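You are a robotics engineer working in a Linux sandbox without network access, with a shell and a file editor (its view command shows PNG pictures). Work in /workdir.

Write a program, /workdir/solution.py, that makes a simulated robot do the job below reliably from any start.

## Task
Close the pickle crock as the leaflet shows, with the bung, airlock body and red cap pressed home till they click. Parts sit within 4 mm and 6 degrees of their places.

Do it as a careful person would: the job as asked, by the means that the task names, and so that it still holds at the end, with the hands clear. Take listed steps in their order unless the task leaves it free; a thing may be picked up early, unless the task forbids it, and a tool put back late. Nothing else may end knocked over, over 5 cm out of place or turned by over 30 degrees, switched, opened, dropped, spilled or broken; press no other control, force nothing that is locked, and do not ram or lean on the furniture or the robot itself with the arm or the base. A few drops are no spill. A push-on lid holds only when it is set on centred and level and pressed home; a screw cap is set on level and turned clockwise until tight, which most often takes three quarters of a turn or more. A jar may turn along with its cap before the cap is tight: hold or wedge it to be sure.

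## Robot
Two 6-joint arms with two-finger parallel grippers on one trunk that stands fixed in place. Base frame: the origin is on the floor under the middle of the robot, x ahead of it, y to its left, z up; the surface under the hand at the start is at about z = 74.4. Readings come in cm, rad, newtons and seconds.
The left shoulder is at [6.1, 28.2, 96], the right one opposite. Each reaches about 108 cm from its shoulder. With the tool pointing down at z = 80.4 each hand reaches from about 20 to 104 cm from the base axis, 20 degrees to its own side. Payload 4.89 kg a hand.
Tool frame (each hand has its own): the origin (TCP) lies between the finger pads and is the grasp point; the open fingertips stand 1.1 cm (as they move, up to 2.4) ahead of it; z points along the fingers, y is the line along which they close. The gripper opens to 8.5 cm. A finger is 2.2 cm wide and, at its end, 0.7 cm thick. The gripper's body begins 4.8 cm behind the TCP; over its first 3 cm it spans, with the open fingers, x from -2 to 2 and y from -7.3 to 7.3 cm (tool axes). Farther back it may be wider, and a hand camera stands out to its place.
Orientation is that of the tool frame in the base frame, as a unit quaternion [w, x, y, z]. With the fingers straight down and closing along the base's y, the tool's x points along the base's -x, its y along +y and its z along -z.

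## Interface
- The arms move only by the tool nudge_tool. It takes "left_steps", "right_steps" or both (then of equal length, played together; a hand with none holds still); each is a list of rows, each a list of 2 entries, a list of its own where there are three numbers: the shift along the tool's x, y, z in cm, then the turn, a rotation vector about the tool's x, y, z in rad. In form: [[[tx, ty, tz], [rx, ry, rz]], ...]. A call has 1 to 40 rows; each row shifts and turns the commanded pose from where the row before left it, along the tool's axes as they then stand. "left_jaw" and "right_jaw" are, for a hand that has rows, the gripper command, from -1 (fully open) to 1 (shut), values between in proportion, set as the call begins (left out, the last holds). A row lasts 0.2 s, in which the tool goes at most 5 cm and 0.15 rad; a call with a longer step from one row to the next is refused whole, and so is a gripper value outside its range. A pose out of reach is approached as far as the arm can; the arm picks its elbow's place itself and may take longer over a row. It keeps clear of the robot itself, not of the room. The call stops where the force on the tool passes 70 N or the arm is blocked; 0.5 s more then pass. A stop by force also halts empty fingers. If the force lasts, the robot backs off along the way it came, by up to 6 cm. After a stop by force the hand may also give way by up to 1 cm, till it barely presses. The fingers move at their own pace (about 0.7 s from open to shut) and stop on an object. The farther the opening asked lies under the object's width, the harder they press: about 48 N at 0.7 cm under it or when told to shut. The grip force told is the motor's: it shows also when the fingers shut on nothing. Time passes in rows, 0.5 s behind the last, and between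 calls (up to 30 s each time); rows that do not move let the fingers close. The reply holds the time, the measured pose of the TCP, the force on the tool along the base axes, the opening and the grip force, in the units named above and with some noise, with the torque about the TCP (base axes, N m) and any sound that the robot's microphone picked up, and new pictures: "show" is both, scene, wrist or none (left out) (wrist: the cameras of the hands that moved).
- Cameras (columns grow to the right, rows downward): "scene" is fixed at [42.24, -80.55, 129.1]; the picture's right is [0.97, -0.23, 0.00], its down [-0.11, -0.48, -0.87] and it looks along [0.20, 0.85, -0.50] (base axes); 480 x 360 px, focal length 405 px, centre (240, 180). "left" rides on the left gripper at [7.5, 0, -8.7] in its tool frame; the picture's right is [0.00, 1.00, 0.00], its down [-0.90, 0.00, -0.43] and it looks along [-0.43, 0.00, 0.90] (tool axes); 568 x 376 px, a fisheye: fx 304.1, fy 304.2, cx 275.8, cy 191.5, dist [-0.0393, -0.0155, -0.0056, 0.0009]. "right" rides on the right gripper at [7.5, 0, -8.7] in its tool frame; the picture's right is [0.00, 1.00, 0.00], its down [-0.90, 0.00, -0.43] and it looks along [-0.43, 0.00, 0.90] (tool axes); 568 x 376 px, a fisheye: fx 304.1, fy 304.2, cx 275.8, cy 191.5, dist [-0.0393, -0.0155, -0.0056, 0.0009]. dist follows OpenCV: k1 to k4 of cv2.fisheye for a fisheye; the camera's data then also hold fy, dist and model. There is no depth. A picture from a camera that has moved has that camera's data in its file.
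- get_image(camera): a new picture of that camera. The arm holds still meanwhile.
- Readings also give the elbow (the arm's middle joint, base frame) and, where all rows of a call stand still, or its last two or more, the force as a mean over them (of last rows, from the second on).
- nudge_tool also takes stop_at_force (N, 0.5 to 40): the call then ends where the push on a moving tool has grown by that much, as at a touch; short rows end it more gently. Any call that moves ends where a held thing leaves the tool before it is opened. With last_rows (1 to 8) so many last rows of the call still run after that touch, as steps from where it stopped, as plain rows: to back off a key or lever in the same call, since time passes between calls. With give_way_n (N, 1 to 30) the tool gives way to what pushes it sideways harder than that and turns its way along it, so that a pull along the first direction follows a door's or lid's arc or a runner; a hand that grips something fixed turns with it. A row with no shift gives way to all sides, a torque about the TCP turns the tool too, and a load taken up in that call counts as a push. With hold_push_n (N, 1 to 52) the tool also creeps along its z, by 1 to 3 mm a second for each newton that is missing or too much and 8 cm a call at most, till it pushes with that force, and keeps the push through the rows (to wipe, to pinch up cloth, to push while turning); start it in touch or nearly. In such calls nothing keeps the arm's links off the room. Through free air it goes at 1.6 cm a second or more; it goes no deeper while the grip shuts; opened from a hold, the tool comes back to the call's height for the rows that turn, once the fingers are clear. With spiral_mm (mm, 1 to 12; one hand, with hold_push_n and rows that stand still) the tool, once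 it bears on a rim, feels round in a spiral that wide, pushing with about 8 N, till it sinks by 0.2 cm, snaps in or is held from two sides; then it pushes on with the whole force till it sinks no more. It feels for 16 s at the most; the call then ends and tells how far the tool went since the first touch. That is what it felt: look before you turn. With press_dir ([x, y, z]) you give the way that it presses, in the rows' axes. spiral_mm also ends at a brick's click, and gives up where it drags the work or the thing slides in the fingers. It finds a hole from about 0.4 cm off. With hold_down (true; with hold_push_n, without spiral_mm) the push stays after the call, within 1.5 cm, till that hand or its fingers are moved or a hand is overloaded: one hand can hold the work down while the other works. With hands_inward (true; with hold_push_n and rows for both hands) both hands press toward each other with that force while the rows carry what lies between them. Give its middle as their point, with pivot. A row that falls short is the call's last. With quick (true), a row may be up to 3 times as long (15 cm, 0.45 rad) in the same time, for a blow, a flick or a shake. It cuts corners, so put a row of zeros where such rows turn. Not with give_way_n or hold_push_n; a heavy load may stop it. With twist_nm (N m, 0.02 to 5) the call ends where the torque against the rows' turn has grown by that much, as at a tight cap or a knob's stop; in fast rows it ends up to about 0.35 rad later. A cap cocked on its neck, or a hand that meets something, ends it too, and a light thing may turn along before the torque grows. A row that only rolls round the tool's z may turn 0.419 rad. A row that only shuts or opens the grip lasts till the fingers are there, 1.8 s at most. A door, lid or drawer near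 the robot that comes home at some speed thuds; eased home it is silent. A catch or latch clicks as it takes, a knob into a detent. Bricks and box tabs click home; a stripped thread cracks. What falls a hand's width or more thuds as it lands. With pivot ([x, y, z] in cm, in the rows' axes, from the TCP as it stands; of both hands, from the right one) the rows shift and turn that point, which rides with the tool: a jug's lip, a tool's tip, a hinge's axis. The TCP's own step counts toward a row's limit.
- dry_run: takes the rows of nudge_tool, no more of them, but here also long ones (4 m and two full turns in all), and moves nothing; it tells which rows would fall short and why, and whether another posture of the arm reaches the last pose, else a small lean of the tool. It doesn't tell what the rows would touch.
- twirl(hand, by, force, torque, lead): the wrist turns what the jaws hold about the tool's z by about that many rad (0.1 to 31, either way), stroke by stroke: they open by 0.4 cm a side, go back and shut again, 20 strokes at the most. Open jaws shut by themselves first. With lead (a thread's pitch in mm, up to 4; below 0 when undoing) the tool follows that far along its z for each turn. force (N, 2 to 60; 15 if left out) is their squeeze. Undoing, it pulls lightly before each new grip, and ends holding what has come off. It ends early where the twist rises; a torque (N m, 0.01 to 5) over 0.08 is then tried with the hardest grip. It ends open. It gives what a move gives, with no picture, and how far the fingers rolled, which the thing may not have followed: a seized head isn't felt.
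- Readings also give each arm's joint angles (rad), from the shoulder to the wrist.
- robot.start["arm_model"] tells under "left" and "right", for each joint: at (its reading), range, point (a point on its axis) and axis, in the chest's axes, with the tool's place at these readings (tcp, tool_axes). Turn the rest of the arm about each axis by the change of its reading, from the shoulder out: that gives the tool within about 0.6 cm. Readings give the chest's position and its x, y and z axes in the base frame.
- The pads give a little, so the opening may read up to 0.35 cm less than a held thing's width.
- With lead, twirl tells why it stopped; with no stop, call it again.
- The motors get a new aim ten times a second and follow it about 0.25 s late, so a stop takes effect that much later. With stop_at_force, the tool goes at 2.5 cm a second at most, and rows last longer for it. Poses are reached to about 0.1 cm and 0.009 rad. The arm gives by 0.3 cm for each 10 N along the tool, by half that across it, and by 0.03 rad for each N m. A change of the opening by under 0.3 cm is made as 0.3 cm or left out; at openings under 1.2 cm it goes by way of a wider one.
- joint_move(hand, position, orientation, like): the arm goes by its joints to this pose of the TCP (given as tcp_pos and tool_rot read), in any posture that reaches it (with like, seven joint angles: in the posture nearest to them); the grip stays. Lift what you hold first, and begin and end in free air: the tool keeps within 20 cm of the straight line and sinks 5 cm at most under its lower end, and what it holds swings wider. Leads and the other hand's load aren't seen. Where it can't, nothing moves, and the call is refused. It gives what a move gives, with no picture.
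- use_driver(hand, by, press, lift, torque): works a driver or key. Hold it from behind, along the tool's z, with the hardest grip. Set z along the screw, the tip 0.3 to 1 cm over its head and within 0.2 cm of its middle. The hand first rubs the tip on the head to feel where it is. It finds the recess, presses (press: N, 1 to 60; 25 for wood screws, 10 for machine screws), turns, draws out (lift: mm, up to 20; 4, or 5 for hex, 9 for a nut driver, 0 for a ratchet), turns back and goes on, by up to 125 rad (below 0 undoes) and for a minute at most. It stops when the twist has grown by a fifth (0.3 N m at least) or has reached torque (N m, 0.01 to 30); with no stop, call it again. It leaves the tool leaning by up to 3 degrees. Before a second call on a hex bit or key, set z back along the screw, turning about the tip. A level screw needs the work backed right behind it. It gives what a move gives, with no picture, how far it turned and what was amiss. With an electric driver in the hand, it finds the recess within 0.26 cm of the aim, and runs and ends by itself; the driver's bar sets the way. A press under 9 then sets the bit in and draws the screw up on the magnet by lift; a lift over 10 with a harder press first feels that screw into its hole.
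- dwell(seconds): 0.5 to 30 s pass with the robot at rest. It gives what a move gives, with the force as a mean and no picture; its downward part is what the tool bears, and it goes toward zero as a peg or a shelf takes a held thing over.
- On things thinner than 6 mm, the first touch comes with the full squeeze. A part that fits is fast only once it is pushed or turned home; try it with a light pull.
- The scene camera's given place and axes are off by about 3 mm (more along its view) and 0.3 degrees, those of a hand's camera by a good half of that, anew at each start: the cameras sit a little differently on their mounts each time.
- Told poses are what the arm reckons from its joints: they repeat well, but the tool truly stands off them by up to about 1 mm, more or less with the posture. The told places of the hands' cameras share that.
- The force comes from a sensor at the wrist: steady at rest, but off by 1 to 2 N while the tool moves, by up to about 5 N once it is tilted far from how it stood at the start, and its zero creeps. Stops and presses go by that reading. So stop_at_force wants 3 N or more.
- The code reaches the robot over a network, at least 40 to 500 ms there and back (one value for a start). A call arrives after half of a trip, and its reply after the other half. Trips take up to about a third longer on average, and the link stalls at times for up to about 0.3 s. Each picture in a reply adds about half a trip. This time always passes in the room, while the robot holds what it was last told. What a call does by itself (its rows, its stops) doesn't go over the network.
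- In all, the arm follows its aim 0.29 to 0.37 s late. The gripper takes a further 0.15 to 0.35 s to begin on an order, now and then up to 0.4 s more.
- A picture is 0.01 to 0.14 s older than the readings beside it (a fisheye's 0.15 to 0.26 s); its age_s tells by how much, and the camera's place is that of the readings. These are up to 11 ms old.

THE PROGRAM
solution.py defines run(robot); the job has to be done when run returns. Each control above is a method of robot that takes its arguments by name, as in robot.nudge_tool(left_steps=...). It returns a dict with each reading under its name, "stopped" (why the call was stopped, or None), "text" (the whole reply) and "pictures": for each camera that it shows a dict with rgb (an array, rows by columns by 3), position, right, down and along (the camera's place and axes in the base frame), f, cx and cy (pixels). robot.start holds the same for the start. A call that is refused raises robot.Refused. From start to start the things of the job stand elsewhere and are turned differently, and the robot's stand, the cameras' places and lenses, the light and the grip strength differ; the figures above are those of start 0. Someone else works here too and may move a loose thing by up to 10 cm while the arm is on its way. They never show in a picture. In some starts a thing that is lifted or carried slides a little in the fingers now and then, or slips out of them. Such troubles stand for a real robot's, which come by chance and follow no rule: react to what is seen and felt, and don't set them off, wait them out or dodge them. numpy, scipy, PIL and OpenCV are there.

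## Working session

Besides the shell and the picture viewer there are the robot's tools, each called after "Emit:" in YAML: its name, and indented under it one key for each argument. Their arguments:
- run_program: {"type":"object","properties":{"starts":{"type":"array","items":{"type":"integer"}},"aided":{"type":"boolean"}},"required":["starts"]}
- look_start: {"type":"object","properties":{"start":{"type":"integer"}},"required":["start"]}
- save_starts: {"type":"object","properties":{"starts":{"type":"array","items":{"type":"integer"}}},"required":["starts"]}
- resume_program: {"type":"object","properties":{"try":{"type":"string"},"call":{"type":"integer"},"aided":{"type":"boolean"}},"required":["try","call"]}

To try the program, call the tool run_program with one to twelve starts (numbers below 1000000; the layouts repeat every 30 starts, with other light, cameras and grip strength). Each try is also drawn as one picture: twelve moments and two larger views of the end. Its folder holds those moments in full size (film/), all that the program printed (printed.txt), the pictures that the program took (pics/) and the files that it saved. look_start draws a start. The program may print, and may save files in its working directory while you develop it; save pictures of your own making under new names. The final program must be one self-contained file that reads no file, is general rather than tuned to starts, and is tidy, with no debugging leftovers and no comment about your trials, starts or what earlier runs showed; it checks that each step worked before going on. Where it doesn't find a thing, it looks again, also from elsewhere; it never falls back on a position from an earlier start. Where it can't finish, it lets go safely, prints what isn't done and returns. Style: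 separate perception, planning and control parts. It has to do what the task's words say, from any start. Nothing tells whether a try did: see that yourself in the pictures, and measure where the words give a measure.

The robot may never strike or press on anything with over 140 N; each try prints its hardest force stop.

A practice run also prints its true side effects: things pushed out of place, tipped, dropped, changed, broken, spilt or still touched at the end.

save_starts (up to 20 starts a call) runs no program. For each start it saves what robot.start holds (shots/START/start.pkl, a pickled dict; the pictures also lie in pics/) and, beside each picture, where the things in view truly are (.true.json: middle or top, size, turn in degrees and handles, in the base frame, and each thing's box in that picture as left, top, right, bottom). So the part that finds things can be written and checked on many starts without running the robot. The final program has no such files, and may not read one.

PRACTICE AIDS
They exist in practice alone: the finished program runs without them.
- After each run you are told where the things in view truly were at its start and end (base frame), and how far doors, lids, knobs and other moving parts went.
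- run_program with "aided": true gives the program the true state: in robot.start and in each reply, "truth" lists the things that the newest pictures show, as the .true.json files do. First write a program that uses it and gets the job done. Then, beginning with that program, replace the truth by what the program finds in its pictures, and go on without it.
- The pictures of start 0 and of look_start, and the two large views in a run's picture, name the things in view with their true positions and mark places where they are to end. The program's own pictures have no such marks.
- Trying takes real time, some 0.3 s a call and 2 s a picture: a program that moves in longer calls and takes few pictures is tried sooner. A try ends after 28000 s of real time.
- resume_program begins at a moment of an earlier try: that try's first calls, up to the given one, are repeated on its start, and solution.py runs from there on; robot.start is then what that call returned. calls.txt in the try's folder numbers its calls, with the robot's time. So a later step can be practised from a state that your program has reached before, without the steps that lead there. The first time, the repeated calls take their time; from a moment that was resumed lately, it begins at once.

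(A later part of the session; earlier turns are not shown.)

```bash
cd /workdir && wc -l src/*.py && cat src/a_head.py src/b_view.py
```

```text
  194 src/a_head.py
  268 src/b_view.py
  402 src/c_find.py
  432 src/d_plan.py
  191 src/e_control.py
  331 src/f_job.py
 1818 total
"""Close the pickle crock: plate, two weights, gasket, lid, bung, airlock body, float, cap.

Lengths are in cm, angles in rad, forces in N, all in the robot's base frame unless noted.
The file has five parts: the model of the parts, perception, planning, control and the job.
"""
from dataclasses import dataclass, replace
from functools import cached_property

import cv2
import numpy as np
from scipy import ndimage
from scipy.spatial.transform import Rotation

# ======================================================================================
# Model: geometry helpers, the gripper and the parts
# ======================================================================================

X, Y, UP = np.eye(3)
SIDES = {"left": 1, "right": -1}
TOOL_DOWN = np.diag([-1.0, 1.0, -1.0])
FULL_OPENING = 8.5
PAD_HALF_WIDTH = 1.1
TABLE_GUESS = 74.4
CAMERA_MOUNT = np.array([7.5, 0.0, -8.7])
CAMERA_PITCH = 0.4447
CAMERA_AXES = np.array([[0.0, 1.0, 0.0],
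                        [-np.cos(CAMERA_PITCH), 0.0, -np.sin(CAMERA_PITCH)],
                        [-np.sin(CAMERA_PITCH), 0.0, np.cos(CAMERA_PITCH)]])


def norm(v):
    return np.linalg.norm(v, axis=-1)


def unit(v):
    return v / (norm(v)[..., None] + 1e-12)


def turn(rotvec):
    return Rotation.from_rotvec(rotvec).as_matrix()


def rotvec(matrix):
    return Rotation.from_matrix(matrix).as_rotvec()


def angle_between(a, b):
    return float(np.arctan2(norm(np.cross(a, b)), a @ b))


def heading(yaw):
    return np.array([np.cos(yaw), np.sin(yaw), 0.0])


def at_height(point, z):
    return np.array([point[0], point[1], z])


def fingertip(opening):
    """How far the fingertips stand ahead of the TCP; they swing on links 5.7 cm long."""
    return np.sqrt(5.7 ** 2 - (opening / 2 - 0.65) ** 2) - 3.3


@dataclass(frozen=True, eq=False)
class Pose:
    """A frame: origin p and axes in the columns of R."""
    p: np.ndarray
    R: np.ndarray

    def outward(self, points):
        return points @ self.R.T + self.p

    def inward(self, points):
        return (points - self.p) @ self.R

    def shifted(self, shift):
        return Pose(self.p + shift, self.R)

    def turned(self, rotation, pivot):
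        return Pose(pivot + rotation @ (self.p - pivot), rotation @ self.R)

    def times(self, other):
        return Pose(self.outward(other.p), self.R @ other.R)

    def inverse(self):
        return Pose(-self.p @ self.R, self.R.T)

    @property
    def axis(self):
        return self.R[:, 2]


@dataclass(frozen=True, eq=False)
class Shape:
    """A round part: its bulk as coaxial tubes (inner radius, outer radius, from z, to z) and the
    circles (radius, z) that show as edges. Other shapes have only straight edges."""
    name: str
    colour: str = ""
    tubes: tuple = ()
    rims: tuple = ()
    edges: tuple = ()

    @cached_property
    def radius(self):
        return max(tube[1] for tube in self.tubes)

    @cached_property
    def height(self):
        return max(tube[3] for tube in self.tubes)


def mirrored(edges):
    return tuple(np.array(edge) * [1, side, 1] for edge in edges for side in (1, -1))


CROCK = Shape("crock", "brown",
              ((0, 6.2, 0, 7.5), (5.4, 6.2, 7.5, 12.2), (5.6, 7.38, 12.2, 13.0), (6.95, 7.38, 13.0, 14.6)),
              ((6.2, 0.2), (5.38, 7.5), (5.4, 11.45), (6.95, 14.6), (7.38, 14.6)))
PLATE = Shape("brine plate", "white", ((0, 5.25, 0, 0.4), (0, 0.78, 0.4, 4.7), (0, 0.5, 4.7, 5.0)),
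              ((5.25, 0.4), (0.78, 4.7), (0.5, 5.0)))
WEIGHT = Shape("weight", "blue", ((1.1, 2.9, 0, 0.2), (0.88, 2.9, 0.2, 1.5), (1.1, 2.9, 1.5, 1.7)),
               ((2.9, 0), (2.9, 1.7), (0.88, 1.5), (1.1, 1.7)))
GASKET = Shape("gasket", "orange", ((5.55, 6.7, 0, 0.9),), ((5.55, 0), (6.7, 0), (5.55, 0.9), (6.7, 0.9)))
LID = Shape("lid", "brown", ((1.08, 6.7, 0, 0.7), (1.08, 2.1, 0.7, 2.7), (1.25, 2.1, 2.7, 2.9)),
            ((6.7, 0.1), (6.7, 0.7), (1.08, 2.7), (1.25, 2.9), (2.1, 2.9)))
BUNG = Shape("bung", "black", ((0.52, 0.88, 0, 0.15), (0.52, 1.02, 0.15, 1.2), (0.52, 1.7, 1.2, 2.3),
                               (0.7, 1.62, 2.3, 2.5)),
             ((0.88, 0), (1.7, 1.2), (1.69, 2.42), (0.52, 2.3)))
BODY = Shape("airlock body", "glass", ((0, 0.4, 0, 0.12), (0, 0.5, 0.12, 2.0), (0, 1.75, 2.0, 2.4),
                                       (1.45, 1.75, 2.4, 7.2)),
             ((0.4, 0), (1.76, 2.03), (1.43, 7.1), (1.75, 7.15)))
FLOAT = Shape("float", "green", ((0.8, 1.1, 0, 3.05), (0, 1.0, 3.05, 3.2)),
              ((0.8, 0), (1.09, 0), (0.99, 3.2)))
CAP = Shape("red cap", "red", ((1.8, 2.14, 0, 1.25), (0, 2.0, 1.25, 1.4)),
            ((1.8, 0), (2.14, 0), (2.14, 1.25), (2.0, 1.4)))
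HOLDER = Shape("airlock holder", "wood", ((0, 5.0, 0, 2.4),))

LEAFLET_HALF_WIDTH, LEAFLET_RUN, LEAFLET_HEIGHT = 21.0, 13.4, 26.5
LEAFLET = Shape("leaflet", "paper", edges=mirrored((
    ((0, 0, 0.2), (0, LEAFLET_HALF_WIDTH, 0.2)),
    ((0, LEAFLET_HALF_WIDTH, 0.2), (LEAFLET_RUN, LEAFLET_HALF_WIDTH, LEAFLET_HEIGHT)))))

# The worktop's origin is the middle of its front edge; walls rise just beyond its left and back edges.
WORKTOP_HALF_WIDTH, WORKTOP_DEPTH, WALL_GAP = 68.0, 80.0, 2.0
WORKTOP = Shape("worktop", "teal")

# The outline of the open fingers as the hand camera sees it, in the tool frame.
FINGERS = Shape("fingers", edges=mirrored((
    ((0.472, 4.27, 1.136), (-0.728, 4.27, 1.132)),
    ((-1.128, 4.299, 0.329), (-1.128, 4.294, -2.171)),
    ((1.072, 4.35, 0.85), (1.072, 4.8, 0.86)),
    ((1.072, 4.955, 0.73), (1.072, 4.955, 0.179)),
    ((1.072, 5.315, -0.471), (1.072, 5.318, -2.471)),
    ((1.072, 5.854, -3.39), (1.072, 6.299, -3.554)),
    ((1.072, 7.555, -4.071), (1.072, 7.443, -4.969)),
)))


@dataclass(frozen=True, eq=False)
class Thing:
    """A shape at a pose whose origin is the middle of its foot."""
    shape: Shape
    pose: Pose

    def point(self, along):
        return self.pose.p + along * self.pose.axis

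    @property
    def middle(self):
        return self.point(self.shape.height / 2) if self.shape.tubes else self.pose.p

    @property
    def lean(self):
        return angle_between(self.pose.axis, UP)

    def shifted(self, shift):
        return Thing(self.shape, self.pose.shifted(shift))

    def turned(self, rotation, pivot=None):
        return Thing(self.shape, self.pose.turned(rotation, self.middle if pivot is None else pivot))

    def hull(self, count=16):
        """Points on the outer rims of all tubes."""
        ring = np.array([heading(a) for a in np.linspace(0, 2 * np.pi, count, endpoint=False)])
        return self.pose.outward(np.concatenate(
            [ring * outer + UP * z for _, outer, low, high in self.shape.tubes for z in (low, high)]))

    def resting(self, z):
        """The same thing raised or lowered so that it rests on the level z."""
        return self.shifted(UP * (z - self.hull(48)[:, 2].min()))


def upright(shape, point, z):
    return Thing(shape, Pose(at_height(point, z), np.eye(3)))


# ======================================================================================
# Perception: cameras, edge fitting and finding things on the table
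# ======================================================================================

TABLE_RGB = np.array([135.0, 158.0, 156.0])
FISHEYE_RADIUS = 0.96
FEW_POINTS = 12
NO_SHIFT = np.zeros((1, 3))


@dataclass(frozen=True, eq=False)
class View:
    """A picture with its camera's pose (axes: right, down, along) and the hand that took it."""
    picture: dict
    camera: Pose
    tool: Pose = None
    opening: float = FULL_OPENING

    def project(self, points):
        x, y, z = np.moveaxis(self.camera.inward(points), -1, 0)
        lens = self.picture
        off_axis = np.hypot(x, y) + 1e-9
        angle = np.minimum(np.arctan2(off_axis, z), 1.4)
        if lens.get("model") == "fisheye":
            scale = angle * np.polyval([*lens["dist"][::-1], 1.0], angle ** 2) / off_axis
        else:
            scale = np.tan(angle) / off_axis
        return np.stack([lens["cx"] - 0.5 + lens["f"] * scale * x,
                         lens["cy"] - 0.5 + lens.get("fy", lens["f"]) * scale * y], -1)

    def narrowed(self, share):
        """The view in which shapes look as they do when the fingers squash them to a share of their width."""
        return replace(self, picture={**self.picture, "f": self.picture["f"] * share})

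    def in_frame(self, pixels):
        rows, columns = self.picture["rgb"].shape[:2]
        centre = [self.picture["cx"], self.picture["cy"]]
        return ((pixels > 4).all(-1) & (pixels < [columns - 5, rows - 16]).all(-1)
                & (norm(pixels - centre) < FISHEYE_RADIUS * self.picture["f"]))

    def sees(self, points, blockers=()):
        """Which points lie in the picture and are hidden neither by the fingers nor by blockers."""
        pixels = self.project(points)
        seen = self.in_frame(pixels) & (sample(self.finger_mask, pixels) < 0.5)
        for blocker in blockers:
            seen &= ~hides(blocker, points, self.camera.p, grow=0.1)
        return seen

    @cached_property
    def finger_mask(self):
        mask = np.zeros(self.picture["rgb"].shape[:2], np.float32)
        if self.tool is None:
            return mask
        tip, inner = fingertip(self.opening), self.opening / 2
        blocks = (((1.1, inner, inner + 0.7, tip), (1.1, inner, inner + 0.7, tip - 3.8)),
                  ((1.0, inner, inner + 1.2, tip - 0.9), (1.0, inner, inner + 1.2, tip - 3.8)),
                  ((1.3, inner, inner + 1.5, tip - 3.7), (1.5, inner, inner + 3.2, tip - 4.6),
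                   (1.9, 0.7, 6.5, -6.5)))
        for side in (1, -1):
            for block in blocks:
                corners = np.array([[x, side * y, z] for half, near, far, z in block
                                    for x in (half, -half) for y in (near, far)])
                pixels = self.project(self.tool.outward(corners)).round().astype(np.int32)
                cv2.fillConvexPoly(mask, cv2.convexHull(pixels), 1.0)
        return cv2.dilate(mask, np.ones((7, 7), np.uint8))

    @cached_property
    def colours(self):
        """The picture, balanced so that the worktop has its usual colour."""
        rgb = self.picture["rgb"].astype(np.float32)
        pixels = rgb[::4, ::4].reshape(-1, 3)
        bright = pixels[:, 1] > 0.6 * np.percentile(pixels[:, 1], 75)
        cool = pixels[:, 0] <= 1.03 * pixels[:, 1]
        chosen = bright & cool if (bright & cool).mean() > 0.05 else bright
        return cv2.GaussianBlur(rgb * (TABLE_RGB / np.median(pixels[chosen], 0)).astype(np.float32),
                                (0, 0), 0.7)

    @cached_property
    def tints(self):
        """The picture with its tints boosted, which brings out clear plastic."""
        r, g, b = np.moveaxis(self.colours, -1, 0)
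        return cv2.GaussianBlur(np.dstack([g, 7 * (b - g), 3 * (r - 0.87 * g)]), (0, 0), 0.9)

    @cached_property
    def colour_edges(self):
        return edge_field(np.sqrt(self.colours + 12) * 24)

    @cached_property
    def tint_edges(self):
        return edge_field(self.tints)


def edge_field(image):
    """Per pixel: how clearly it lies on an edge (0 to 1) times cos and sin of twice its normal."""
    gx = cv2.Sobel(image, cv2.CV_32F, 1, 0, scale=1 / 8)
    gy = cv2.Sobel(image, cv2.CV_32F, 0, 1, scale=1 / 8)
    tensor = np.dstack([(gx * gx - gy * gy).mean(-1), 2 * (gx * gy).mean(-1)])
    strength = np.sqrt(norm(tensor))
    clarity = (strength / (cv2.dilate(strength, np.ones((5, 5), np.uint8)) + 1e-3)) ** 2
    clarity *= strength ** 2 / (strength ** 2 + 2.5 ** 2)
    return (unit(tensor) * clarity[..., None]).astype(np.float32)


def sample(image, pixels, interpolation=cv2.INTER_LINEAR):
    """Interpolated image values at an array of pixels."""
    grid = pixels.reshape(-1, pixels.shape[-2], 2).astype(np.float32)
    if not grid.size:
        return np.zeros(pixels.shape[:-1] + image.shape[2:])
    values = cv2.remap(image, grid, None, interpolation, borderMode=cv2.BORDER_REPLICATE)
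    return values.reshape(pixels.shape[:-1] + image.shape[2:])


def hides(thing, points, eye, grow=-0.03):
    """Which points a round thing, grown by some margin, hides from an eye."""
    start = thing.pose.inward(points)
    ray = thing.pose.inward(eye) - start
    rise = np.where(abs(ray[..., 2]) < 1e-6, 1e-6, ray[..., 2])
    a = (ray[..., :2] ** 2).sum(-1) + 1e-12
    b = (ray[..., :2] * start[..., :2]).sum(-1)
    c = (start[..., :2] ** 2).sum(-1)
    hidden = np.zeros(points.shape[:-1], bool)
    for inner, outer, low, high in thing.shape.tubes:
        ends = (np.clip((low - grow - start[..., 2]) / rise, 0, 1),
                np.clip((high + grow - start[..., 2]) / rise, 0, 1))
        first, last = np.minimum(*ends), np.maximum(*ends)
        entry, leave, closest = ((a * t + 2 * b) * t + c for t in (first, last, np.clip(-b / a, first, last)))
        hidden |= ((last > first) & (closest < (outer + grow) ** 2)
                   & (np.maximum(entry, leave) > max(inner - grow, 0) ** 2))
    return hidden


def outline(thing, view, blockers=()):
    """Points on the visible edges of a thing and, for each, the edge's normal in the picture."""
    points, tangents = [], []
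    lines = list(thing.shape.edges)
    eye = thing.pose.inward(view.camera.p)
    for _, outer, low, high in thing.shape.tubes:
        if norm(eye[:2]) > 1.2 * outer and high - low > 0.45:
            for side in (1, -1):
                spoke = outer * heading(np.arctan2(eye[1], eye[0]) + side * np.arccos(outer / norm(eye[:2])))
                lines.append((spoke + UP * low, spoke + UP * high))
    for start, end in lines:
        seen_length = norm(np.cross(end - start, unit(eye - start)))
        count = int(np.clip(3 * seen_length, 1 if thing.shape.tubes else 8, 14))
        points.append(start + (np.arange(count)[:, None] + 0.5) / count * (end - start))
        tangents.append(np.tile(unit(end - start), (count, 1)))
    for radius, z in thing.shape.rims:
        angles = np.linspace(0, 2 * np.pi, int(32 * np.sqrt(radius)), endpoint=False)
        spokes = np.stack([np.cos(angles), np.sin(angles), 0 * angles], -1)
        points.append(radius * spokes + UP * z)
        tangents.append(np.cross(UP, spokes))
    points = thing.pose.outward(np.concatenate(points))
    tangents = np.concatenate(tangents) @ thing.pose.R.T
    if thing.shape is not FINGERS:
        seen = view.sees(points, blockers) & ~hides(thing, points, view.camera.p)
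        points, tangents = points[seen], tangents[seen]
    direction = unit(view.project(points + 0.01 * tangents) - view.project(points))
    return points, direction[:, ::-1] * [1, -1]


def edge_support(thing, views, shifts, blockers=()):
    """For each shift of a thing, how many points of its outline lie on picture edges; and of how many."""
    total, count = np.zeros(len(shifts)), 0.0
    for view in views:
        points, normals = outline(thing, view, blockers)
        if len(points) < 6:
            continue
        edges = view.tint_edges if thing.shape is BODY else view.colour_edges
        field = sample(edges, view.project(points + shifts[:, None]))
        doubled = np.stack([normals[:, 0] ** 2 - normals[:, 1] ** 2, 2 * normals.prod(1)], -1)
        along = np.maximum((field * doubled).sum(-1), 0)
        weight = np.clip((40 / norm(view.camera.p - thing.middle)) ** 2, 0.4, 1.0)
        total += weight * (along ** 3 / ((field ** 2).sum(-1) + 1e-6)).sum(1)
        count += weight * len(points)
    return total, count


def edge_scores(thing, views, shifts, blockers=()):
    """For each shift of a thing, the share (0 to 1) of its outline that lies on picture edges."""
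    total, count = edge_support(thing, views, shifts, blockers)
    return total / (count + FEW_POINTS)


def edge_score(thing, views, blockers=()):
    return edge_scores(thing, views, NO_SHIFT, blockers)[0]


def grid(reach, step, first=X, second=Y):
    """Shifts on a square grid, within a circle, in the plane of two directions."""
    ticks = np.arange(-round(reach / step), round(reach / step) + 1) * step
    shifts = (ticks[:, None, None] * first + ticks[None, :, None] * second).reshape(-1, 3)
    return shifts[norm(shifts) < reach + step / 2]


def best_match(guesses, views, shifts, blockers=(), doubt=0.0):
    """The guess and shift whose outline matches the pictures best; doubt weighs against long shifts."""
    scores = np.array([edge_scores(guess, views, shifts, blockers) for guess in guesses]) / (1 + doubt * norm(shifts))
    which, shift = np.unravel_index(scores.argmax(), scores.shape)
    return guesses[which].shifted(shifts[shift])


def edge_offsets(image, pixels, normals, reach):
    """Along each normal: how far the nearest clear edge lies (px), and how much to trust it."""
    steps = np.arange(-reach - 1, reach + 1.01, 0.25)
    profile = sample(image, pixels[:, None] + steps[:, None] * normals[:, None], cv2.INTER_CUBIC)
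    slope = norm(profile[:, 6:] - profile[:, :-6]) / 2.6
    steps = steps[4:-4]
    before, here, after = slope[:, :-2], slope[:, 1:-1], slope[:, 2:]
    peaks = np.where((here >= before) & (here > after), here, 0)
    pick = np.arange(len(pixels)), (np.sqrt(peaks) * np.exp(-(steps / reach) ** 2)).argmax(1)
    bend = np.minimum(before[pick] - 2 * here[pick] + after[pick], -1e-6)
    offsets = steps[pick[1]] + 0.25 * np.clip((before[pick] - after[pick]) / (2 * bend), -0.5, 0.5)
    return offsets, peaks[pick] ** 2 / (peaks[pick] ** 2 + 5.0 ** 2)


def refine(thing, views, freedom, blockers=(), frame=np.eye(3), pivot=None, prior=None):
    """Fit a thing's outline to the picture edges.

    freedom holds how far it may plausibly lie from the prior: three shifts along and three
    turns about the axes of frame; a zero locks that motion.
    """
    free = np.flatnonzero(freedom)
    stiffness = np.diag(1 / np.array(freedom, float)[free] ** 2)
    pivot = thing.pose.inward(thing.middle if pivot is None else pivot)
    home = (prior or thing).pose
    for reach in (3.0, 2.5, 2.0, 2.0):
        centre = thing.pose.outward(pivot)
        rows, offsets, trust = [], [], []
        for view in views:
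            points, normals = outline(thing, view, blockers)
            if len(points) < 6:
                continue
            pixels = view.project(points)
            motions = [frame[:, k] if k < 3 else np.cross(frame[:, k - 3], points - centre) for k in free]
            rows.append(np.stack([((view.project(points + 1e-3 * motion) - pixels) * normals).sum(1) / 1e-3
                                  for motion in motions], 1))
            found = edge_offsets(view.tints if thing.shape is BODY else view.colours, pixels, normals, reach)
            offsets.append(found[0])
            trust.append(found[1])
        if not rows:
            return thing
        rows, offsets, trust = np.concatenate(rows), np.concatenate(offsets), np.concatenate(trust)
        gone = np.concatenate([(centre - home.outward(pivot)) @ frame,
                               rotvec(thing.pose.R @ home.R.T) @ frame])[free]
        step = np.zeros(6)
        for scale in (2.0, 1.2, 0.8, 0.6, 0.5):
            weighted = rows.T * (trust / (1 + ((offsets - rows @ step[free]) / scale) ** 2) ** 1.5)
            step[free] = np.linalg.solve(weighted @ rows + stiffness, weighted @ offsets - stiffness @ gone)
        thing = thing.turned(turn(frame @ step[3:]), centre).shifted(frame @ step[:3])
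    return thing


def told_camera(picture):
    axes = np.array([picture["right"], picture["down"], picture["along"]], float).T
    return Pose(np.array(picture["position"], float), Rotation.from_matrix(axes).as_matrix())


def find_mount(pictures):
    """The true pose of a hand camera in its tool frame, from pictures of the open fingers."""
    nominal, tool = Pose(CAMERA_MOUNT, CAMERA_AXES.T), Pose(np.zeros(3), np.eye(3))
    views = [View(picture, nominal, tool, FULL_OPENING) for picture in pictures]
    sight = unit(CAMERA_MOUNT)
    guesses = [Thing(FINGERS, tool.shifted(sight * depth)) for depth in np.arange(-0.75, 0.76, 0.15)]
    fingers = best_match(guesses, views[:3], grid(0.65, 0.05, Y, np.cross(Y, sight)))
    fingers = refine(fingers, views, (1, 1, 1, 5e-4, 5e-4, 5e-4), pivot=CAMERA_MOUNT)
    return fingers.pose.inverse().times(nominal)
```

```bash
cd /workdir && cat src/c_find.py
```

```text
def ramp(value, zero, one):
    return np.clip((value - zero) / (one - zero), 0, 1)


def likeness(colour, rgb):
    """How much (0 to 1) balanced picture values look like a named colour."""
    r, g, b = np.moveaxis(np.log((rgb + 10) / (TABLE_RGB + 10).astype(np.float32)), -1, 0)
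    if colour == "blue":
        return ramp(b - g, 0.1, 0.28) * ramp(b - r, 0.05, 0.35)
    if colour == "green":
        return ramp(g - r, 0.04, 0.17) * ramp(g - b, 0.03, 0.12)
    if colour == "red":
        return ramp(r - g, 0.3, 0.6) * ramp(b - g, -0.18, -0.04)
    if colour == "orange":
        return ramp(r - g, 0.3, 0.55) * ramp(g - b, 0.03, 0.18) * ramp(r, -0.4, -0.1)
    if colour == "brown":
        return ramp(r - g, 0.2, 0.45) * ramp(g - b, -0.06, 0.08)
    if colour == "wood":
        return ramp(g - b, 0.07, 0.18) * ramp(r - g, 0.55, 0.4) * ramp(r - g, 0.05, 0.12) * ramp(g, -0.35, -0.1)
    if colour == "black":
        return ramp(np.maximum(np.maximum(r, g), b), -0.45, -0.8)
    if colour == "white":
        return ramp(np.minimum(r - 0.12, b), -0.02, 0.2) * ramp(r - g, 0.04, 0.11)
    if colour == "teal":
        return ramp(r - g, 0.16, 0.03) * ramp(g, -0.7, -0.25)
    if colour == "paper":
        return ramp(r - g, 0.04, 0.12)
    return ramp(abs(r - g), 0.26, 0.16) * ramp(abs(b - g), 0.2, 0.12) * ramp(g, -0.9, -0.6)


def resting_ways(shape, point, table):
    """The ways a part can rest at a place on the table: the usual ones and those after a fall."""
    standing = upright(shape, point, table)

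    def leaning(lean, yaws):
        return [standing.turned(turn(UP * yaw) @ turn(Y * lean)).resting(table) for yaw in yaws]

    around = np.radians(np.arange(0, 360, 10))
    if shape is BODY:
        return leaning(np.pi / 2, around), leaning(np.pi, [0])
    if shape is FLOAT:
        return [standing], leaning(np.pi, [0]) + leaning(np.pi / 2, around)
    if shape is BUNG:
        return [standing], leaning(np.pi, [0]) + leaning(np.pi / 2, around) + leaning(1.0, around)
    if shape is CAP:
        return [standing], leaning(np.pi, [0]) + leaning(np.pi / 2, around)
    if shape is WEIGHT:
        return [standing], leaning(np.pi / 2, around[:18])
    return [standing], []


class TableMap:
    """Several views laid over each other on a level grid, to search the worktop for things."""

    CELL = 0.4
    XS, YS = np.arange(22, 122, CELL), np.arange(-86, 86, CELL)

    def __init__(self, views, table, blockers=()):
        self.views, self.table, self.blockers = views, table, blockers
        self.cells = np.stack([*np.meshgrid(self.XS, self.YS, indexing="ij"),
                               np.full((len(self.XS), len(self.YS)), table)], -1)
        self.levels = {}

    def layers(self, height):
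        """Each view's colours and weights on the grid, at a height over the table."""
        if height not in self.levels:
            points = self.cells + UP * height
            self.levels[height] = []
            for view in self.views:
                ray = view.camera.p - points
                weight = view.sees(points, self.blockers) * unit(ray)[..., 2] * 40 / np.maximum(norm(ray), 30)
                self.levels[height].append((sample(view.colours, view.project(points)), weight))
        return self.levels[height]

    def evidence(self, colour, height):
        total, weights = 0, 0.05
        for rgb, weight in self.layers(height):
            total = total + weight * (self.sheen(rgb) if colour == "glass" else likeness(colour, rgb))
            weights = weights + weight
        return (total / weights).astype(np.float32)

    @staticmethod
    def sheen(rgb):
        """Clear plastic shows as a patch a little bluer, and in streaks lighter, than the worktop round it."""
        def over_ground(values, scale):
            coded = np.clip(values * scale + 128, 0, 255).astype(np.uint8)
            return (coded.astype(np.float32) - cv2.medianBlur(coded, 27)) / scale

        _, g, b = np.moveaxis(np.log((rgb + 10) / 166), -1, 0)
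        bluer, lighter = over_ground(b - g, 600), over_ground(g, 200)
        return (ramp(bluer + 0.1 * np.clip(lighter, -0.1, 0.15), 0.005, 0.035) * ramp(bluer, 0.2, 0.12)
                * likeness("dull", rgb))

    def disc_mean(self, values, inner, outer):
        ticks = np.arange(-int(outer / self.CELL), int(outer / self.CELL) + 1) * self.CELL
        radius = np.hypot(*np.meshgrid(ticks, ticks))
        kernel = ((radius >= inner) & (radius <= outer)).astype(np.float32)
        return cv2.filter2D(values, -1, kernel / kernel.sum(), borderType=cv2.BORDER_CONSTANT)

    def candidates(self, shape, others, count=4):
        """Places where the shape's colour stands out from the worktop, best first, with a rating."""
        height = 14.0 if shape is CROCK else 1.3
        radius = {BODY: 2.2, HOLDER: 3.8, FLOAT: 1.3}.get(shape, shape.radius)
        colour = self.evidence(shape.colour, height)
        rating = self.disc_mean(colour, 5.5 if shape in (CROCK, GASKET) else 0, radius)
        rating -= self.disc_mean(colour, radius + 1.2, radius + 2.6)
        if shape is GASKET:
            rating -= self.disc_mean(colour, 0, 4.5)
        rating *= self.disc_mean(self.evidence("dull", height), radius + 1.2, radius + 3.5)
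        for other in others:
            gap = footprint_gap(other, self.cells)
            in_ring = (other.shape is GASKET) & (gap < -2 - radius)
            rating *= ramp(gap, 1.5, 6) if other.shape is WORKTOP else (gap > 0.6 * radius) | in_ring
        peaks = np.argwhere((rating == ndimage.maximum_filter(rating, 11)) & (rating > 0.04))
        peaks = sorted(map(tuple, peaks), key=lambda cell: -rating[cell])[:count]
        return [(self.cells[cell], rating[cell]) for cell in peaks if rating[cell] > 0.3 * rating[peaks[0]]]

    def find(self, shape, others=()):
        """The best match of a round part that is none of the others, or None."""
        best, best_rating = None, 0
        for point, rating in self.candidates(shape, others):
            thing, score = self.fit_at(shape, point, fallen=0.75)
            if score > least_score(shape) and score * np.sqrt(rating) > best_rating:
                best, best_rating = thing, score * np.sqrt(rating)
        return best

    def fit_at(self, shape, point, fallen=0.85):
        """The best fit of a part near a point, with its score; a fallen part's score counts less."""
        views = [view for view in self.views if view.sees(point + UP * [[1], [shape.height]], self.blockers).any()]
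        views = sorted(views, key=lambda view: norm(view.camera.p - point))[:5]
        fits = []
        for guesses, favour in zip(resting_ways(shape, point, self.table), (1.0, fallen)):
            if guesses:
                thing = best_match(guesses, views, grid(max(1.5, 0.35 * shape.radius), 0.2), self.blockers)
                thing = refine(thing, views, (1, 1, 0, 0, 0, 0.2), self.blockers)
                fits.append((thing, favour * edge_score(thing, views, self.blockers)))
        return max(fits, key=lambda fit: fit[1])

    def blind_spot(self, things, near, tried):
        """A free place on the worktop that the views show badly: near a point and away from those tried."""
        blind = np.exp(-sum(weight for _, weight in self.layers(1.3)))
        for thing in things:
            blind *= footprint_gap(thing, self.cells) > 1
        for place in tried:
            blind *= norm(self.cells - place) > 12
        rating = self.disc_mean(blind, 0, 2.5) / (1 + (norm(self.cells - near) / 20) ** 2)
        return self.cells[np.unravel_index(rating.argmax(), rating.shape)]

    def find_crock(self):
        """The crock with its height left free, which also tells the level of the table."""
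        fits = []
        for point, _ in self.candidates(CROCK, (), 3):
            guesses = [upright(CROCK, point, self.table + rise) for rise in np.arange(-2.0, 1.7, 0.4)]
            views = sorted(self.views, key=lambda view: norm(view.camera.p + 15 * X - point))[:5]
            crock = refine(best_match(guesses, views, grid(2.0, 0.25)), self.views, (1, 1, 1, 0, 0, 0))
            fits.append((crock, edge_score(crock, self.views)))
        crock, score = max(fits, key=lambda fit: fit[1], default=(None, 0))
        return crock if score > least_score(CROCK) else None

    def find_holder(self, others):
        places = [point for point, rating in self.candidates(HOLDER, others, 1) if rating > 0.15]
        return upright(HOLDER, places[0], self.table) if places else None

    def find_worktop(self):
        """The worktop in front of the robot, found by its front and side edges, where its colour ends."""
        seen = sum(weight for _, weight in self.layers(0.0)) > 0.2
        cells, colour = self.cells[seen], self.evidence(WORKTOP.colour, 0.0)[seen]

        def rises(direction, places):
            """How clearly the colour sets in at lines across a direction."""
            along = cells @ direction
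            order = along.argsort()
            marks = np.searchsorted(along[order], places + np.array([[-2.0], [0.0], [2.0]]))
            sums, counts = np.diff(np.r_[0, colour[order].cumsum()][marks], axis=0), np.diff(marks, axis=0)
            return np.diff(sums / (counts + 1), axis=0)[0] * counts.min(0)

        fronts, middles = np.arange(22, 56, self.CELL), np.arange(-30, 30, self.CELL)
        guesses = []
        for R in turn(UP * np.radians(np.arange(-25, 25.1, 0.5))[:, None]):
            front = rises(R[:, 0], fronts)
            sides = rises(R[:, 1], middles - WORKTOP_HALF_WIDTH) - rises(R[:, 1], middles + WORKTOP_HALF_WIDTH)
            origin = R @ [fronts[front.argmax()], middles[sides.argmax()], self.table]
            guesses.append((front.max() + sides.max(), Pose(origin, R)))
        return Thing(WORKTOP, max(guesses, key=lambda guess: guess[0])[1])

    def find_leaflet(self, worktop):
        """The leaflet, found by its lower edge: a wide strip of paper with worktop before and beside it."""
        paper = self.evidence("paper", 1.3)
        ahead, aside, _ = np.moveaxis(worktop.pose.inward(self.cells), -1, 0)
        rear = (ahead > WORKTOP_DEPTH / 2) & (ahead < WORKTOP_DEPTH) & (abs(aside) < WORKTOP_HALF_WIDTH / 2)
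        ticks = np.arange(-70, 71) * self.CELL
        offsets = np.stack([*np.meshgrid(ticks, ticks, indexing="ij"), np.zeros((141, 141))], -1)
        guesses = []
        for yaw in np.radians(np.arange(-36, 37, 2)):
            ahead, aside, _ = np.moveaxis(offsets @ turn(UP * yaw), -1, 0)
            within, strip = abs(aside) < LEAFLET_HALF_WIDTH, (ahead > 0) & (ahead < 6)
            zones = (strip & within, (ahead < 0) & (ahead > -4) & within, strip & ~within & (abs(aside) < 26))
            kernel = sum(share * zone / zone.sum() for share, zone in zip((1, -0.6, -0.4), zones))
            rating = cv2.filter2D(paper, -1, kernel.astype(np.float32), borderType=cv2.BORDER_REPLICATE)
            cell = np.unravel_index((rating * rear).argmax(), rating.shape)
            guesses.append((rating[cell], Thing(LEAFLET, Pose(self.cells[cell], turn(UP * yaw)))))
        rating, leaflet = max(guesses, key=lambda guess: guess[0])
        if rating < 0.2:
            return None
        turned = [leaflet.turned(turn(UP * yaw)) for yaw in np.radians(np.arange(-3, 3.1, 1))]
        return refine(best_match(turned, self.views, grid(2.4, 0.3), self.blockers), self.views,
                      (1, 1, 0, 0, 0, 0.1), self.blockers)


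def least_score(shape):
    """The least share of a shape's outline that has to show for it to count as seen."""
    return 0.09 if shape is BODY else 0.2


def footprint_gap(thing, points):
    """How far points lie, seen from above, outside the ground that a thing covers, or inside the worktop."""
    ahead, aside, _ = np.moveaxis(thing.pose.inward(points), -1, 0)
    if thing.shape is WORKTOP:
        return np.min([ahead, WORKTOP_DEPTH - ahead, WORKTOP_HALF_WIDTH - abs(aside)], 0)
    if thing.shape is LEAFLET:
        return np.maximum(-ahead, abs(aside) - LEAFLET_HALF_WIDTH)
    reach = max(thing.shape.radius, np.sin(thing.lean) * thing.shape.height / 2)
    return norm((points - thing.middle)[..., :2]) - reach


def find_near(thing, views, reach, blockers=(), rise=0.0):
    """A resting thing within reach of where it is expected, or None; rise frees its height."""
    guesses = [thing.shifted(UP * rise * way) for way in ((0, 1, -1) if rise else (0,))]
    if np.sin(thing.lean) > 0.3:
        guesses = [thing.turned(turn(UP * yaw)) for yaw in np.radians(np.arange(-9, 10, 3))]
    found = best_match(guesses, views, grid(reach, max(0.08, reach / 16)), blockers)
    found = refine(found, views, (1, 1, rise, 0, 0, 0.2 * (np.sin(thing.lean) > 0.3)), blockers)
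    return found if edge_score(found, views, blockers) > least_score(thing.shape) else None


def across_sight(thing, found, views):
    """A picture tells little along its line of sight, so a small shift counts only across that line."""
    shift = found.middle - thing.middle
    sight = unit(thing.point(thing.shape.height) - views[0].camera.p)
    return found if norm(shift) > 0.8 else thing.shifted(at_height(shift - (shift @ sight) * sight, 0))


def find_in_hand(expected, view):
    """A carried part: where it is expected, unless it has clearly slid or also turned in the fingers."""
    tool = view.tool
    views = [view.narrowed(min(1.0, (view.opening + 0.05) / (2 * BUNG.radius))) if expected.shape is BUNG else view]
    pivot = tool.outward(UP * (fingertip(view.opening) - 0.6))
    shifts = grid(1.2, 0.08, tool.R[:, 0], tool.R[:, 2])
    turned = [expected.turned(turn(tool.R[:, 1] * tilt), pivot) for tilt in np.radians(np.arange(-18, 19, 3))]
    ways = ((expected, (0.01, 0.01, 0.01, 0, 0.002, 0), 1.35),
            (best_match([expected], views, shifts, doubt=0.2), (0.1, 0.05, 0.1, 0, 0.002, 0), 1.2),
            (best_match(turned, views, shifts, doubt=0.2), (0.2, 0.05, 0.2, 0.005, 0.1, 0.005), 1.0))
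    fits = [(refine(guess, views, freedom, frame=tool.R, pivot=pivot), favour) for guess, freedom, favour in ways]
    return max(fits, key=lambda fit: fit[1] * edge_score(fit[0], views))[0]


def colour_share(thing, views, blockers=()):
    """How much (0 to 1) the upper faces of a round thing show its colour."""
    ring = np.array([heading(yaw) for yaw in np.linspace(0, 2 * np.pi, 24, endpoint=False)])
    points = thing.pose.outward(np.concatenate([ring * (inner + outer) / 2 + UP * high
                                                for inner, outer, _, high in thing.shape.tubes]))
    shares = [likeness(thing.shape.colour, sample(view.colours, view.project(points)))
              [view.sees(points, blockers) & ~hides(thing, points, view.camera.p)] for view in views]
    return np.concatenate([*shares, [0.0]]).mean()


def showing_through(part, views, stack):
    """The share of the stack's edges that still show where a part would hide them."""
    sums = np.zeros(2)
    for thing in stack:
        others = [other for other in stack if other is not thing]
        for blockers, sign in ((others, 1), (others + [part], -1)):
            sums += sign * np.hstack(edge_support(thing, views, NO_SHIFT, blockers))
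    return sums[0] / (sums[1] + FEW_POINTS)


def find_on_crock(seat, views, top, stack):
    """A part that was let go over its seat: in it, hanging askew, or lying at the height top. None if absent."""
    shape = seat.shape
    askew = [seat.resting(top)] + [seat.turned(turn(heading(yaw) * lean)).resting(seat.pose.p[2])
                                   for yaw in np.radians(np.arange(0, 360, 30)) for lean in (0.06, 0.12, 0.2)]
    best, best_score = None, 0.65 * least_score(shape)
    for guesses, shifts, favour in (([seat], grid(0.5, 0.07), 1.2), (askew, grid(1.8, 0.15), 1.0)):
        part = refine(best_match(guesses, views, shifts, stack), views, (1, 1, 0.1, 0.02, 0.02, 0), stack)
        score = favour * (edge_score(part, views, stack) - 0.55 * showing_through(part, views, stack))
        if score > best_score and (shape not in (GASKET, FLOAT) or colour_share(part, views, stack) > 0.25):
            best, best_score = part, score
    return best


@dataclass
class Scene:
    """What is known: the crock with the parts set in it, the loose parts, and what is to be left alone."""
    crock: Thing
    fitted: list
    loose: list
    fixtures: list

    @property
    def table(self):
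        return self.crock.pose.p[2]

    @property
    def stack(self):
        return [self.crock, *self.fitted]

    def things(self, without=()):
        return [thing for thing in self.stack + self.loose + self.fixtures if thing not in without]

    def fitted_part(self, shape):
        return next((part for part in self.fitted if part.shape is shape), None)

    def loose_parts(self, shape):
        return [part for part in self.loose if part.shape is shape]

    def on_crock(self, part):
        return part.middle[2] > self.table + CROCK.height / 2

    def move_crock(self, crock):
        """Take over a new measure of the crock; its foot gives the level of the table."""
        shift = crock.pose.p - self.crock.pose.p
        self.fitted = [part.shifted(shift) for part in self.fitted]
        self.loose = [part.shifted(shift * UP) for part in self.loose]
        self.crock = crock

    def update(self, part, found):
        """Put a new measure of a loose part in its place; with None, take the part off the table."""
        self.loose.remove(min((thing for thing in self.loose if thing.shape is part.shape),
                              key=lambda thing: norm(thing.middle - part.middle)))
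        self.loose += [found] if found else []
        return found

    def crock_elsewhere(self, view, held):
        """The crock's best match within the distance that it may have been moved, with its score."""
        guesses = [self.crock.shifted(shift) for shift in grid(10.5, 3)]
        crock = refine(best_match(guesses, [view], grid(2.2, 0.2), held), [view], (1, 1, 0, 0, 0, 0), held)
        inside = [part.shifted(crock.pose.p - self.crock.pose.p) for part in self.fitted]
        return crock, edge_score(crock, [view], inside + held) * (len(outline(crock, view)[0]) > 2 * FEW_POINTS)

    def follow_crock(self, views, held):
        """Take over the crock's new place if the views show it clearly elsewhere."""
        staying = 0
        for view in views:
            doubt = 0.02 * norm(view.camera.p - self.crock.middle)
            shifts = grid(doubt, doubt / 10, view.camera.R[:, 0], view.camera.R[:, 1])
            staying = max(staying, edge_scores(self.crock, [view], shifts, self.fitted + held).max())
        if staying < 1.5 * least_score(CROCK):
            crock, score = max((self.crock_elsewhere(view, held) for view in views), key=lambda fit: fit[1])
            if score > 1.4 * max(staying, least_score(CROCK)):
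                self.move_crock(crock)

    def refit(self, views, blockers, guide=CROCK):
        """Measure the crock, and the guiding part in it, from close by; tells whether either was seen.

        While the crock is bare, enough of it shows to tell its distance too.
        """
        bare = self.fitted_part(GASKET) is None
        crock = find_near(self.crock, views, 1.2, self.fitted + blockers, rise=0.2 * bare)
        if crock:
            self.move_crock(crock if bare else across_sight(self.crock, crock, views))
        part = self.fitted_part(guide)
        found = part and self.measured(part, views, blockers)
        if found:
            self.fitted[self.fitted.index(part)] = found
        return bool(crock or found)

    def measured(self, part, views, blockers=()):
        """A part in the crock, with its place corrected as far as the views tell; None if they don't show it."""
        found = find_near(part, views, 0.3, [thing for thing in self.stack if thing is not part] + list(blockers))
        return found and across_sight(part, found, views)


def find_on_lid(shape, views, scene):
    """A small part that has fallen on the lid, or None."""
    lid = scene.fitted_part(LID)
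    chart = TableMap(views, lid.pose.p[2] + LID.tubes[0][3], scene.stack)
    places = [at_height(lid.middle + 4.8 * heading(yaw), chart.table) for yaw in np.radians(np.arange(0, 360, 20))]
    places.sort(key=lambda place: -colour_share(upright(shape, place, chart.table + 2 - shape.height), views, scene.stack))
    part, score = max((chart.fit_at(shape, place) for place in places[:3]), key=lambda fit: fit[1])
    return part if score > 1.5 * least_score(shape) else None


def read_scene(views, wanted, earlier=None):
    """Find the crock, the wanted shapes and what else stands on the table; None without a crock."""
    crock = TableMap(views, earlier.table if earlier else TABLE_GUESS).find_crock()
    if crock is None:
        return None
    scene = Scene(crock, [], [], [])
    if earlier:
        scene = replace(earlier, loose=[], fixtures=[])
        scene.move_crock(refine(crock.resting(earlier.table), views, (1, 1, 0, 0, 0, 0)))
    chart = TableMap(views, scene.table, scene.stack)
    worktop = earlier.fixtures[0] if earlier else chart.find_worktop()
    scene.fixtures += filter(None, [worktop, chart.find_leaflet(worktop)])
    for shape in (GASKET, LID, PLATE, WEIGHT, HOLDER, CAP, FLOAT, BUNG, BODY):
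        for _ in range(wanted.count(shape)):
            scene.loose += filter(None, [chart.find(shape, scene.things())])
        if shape is HOLDER:
            scene.fixtures += filter(None, [chart.find_holder(scene.things())])
    return scene
```

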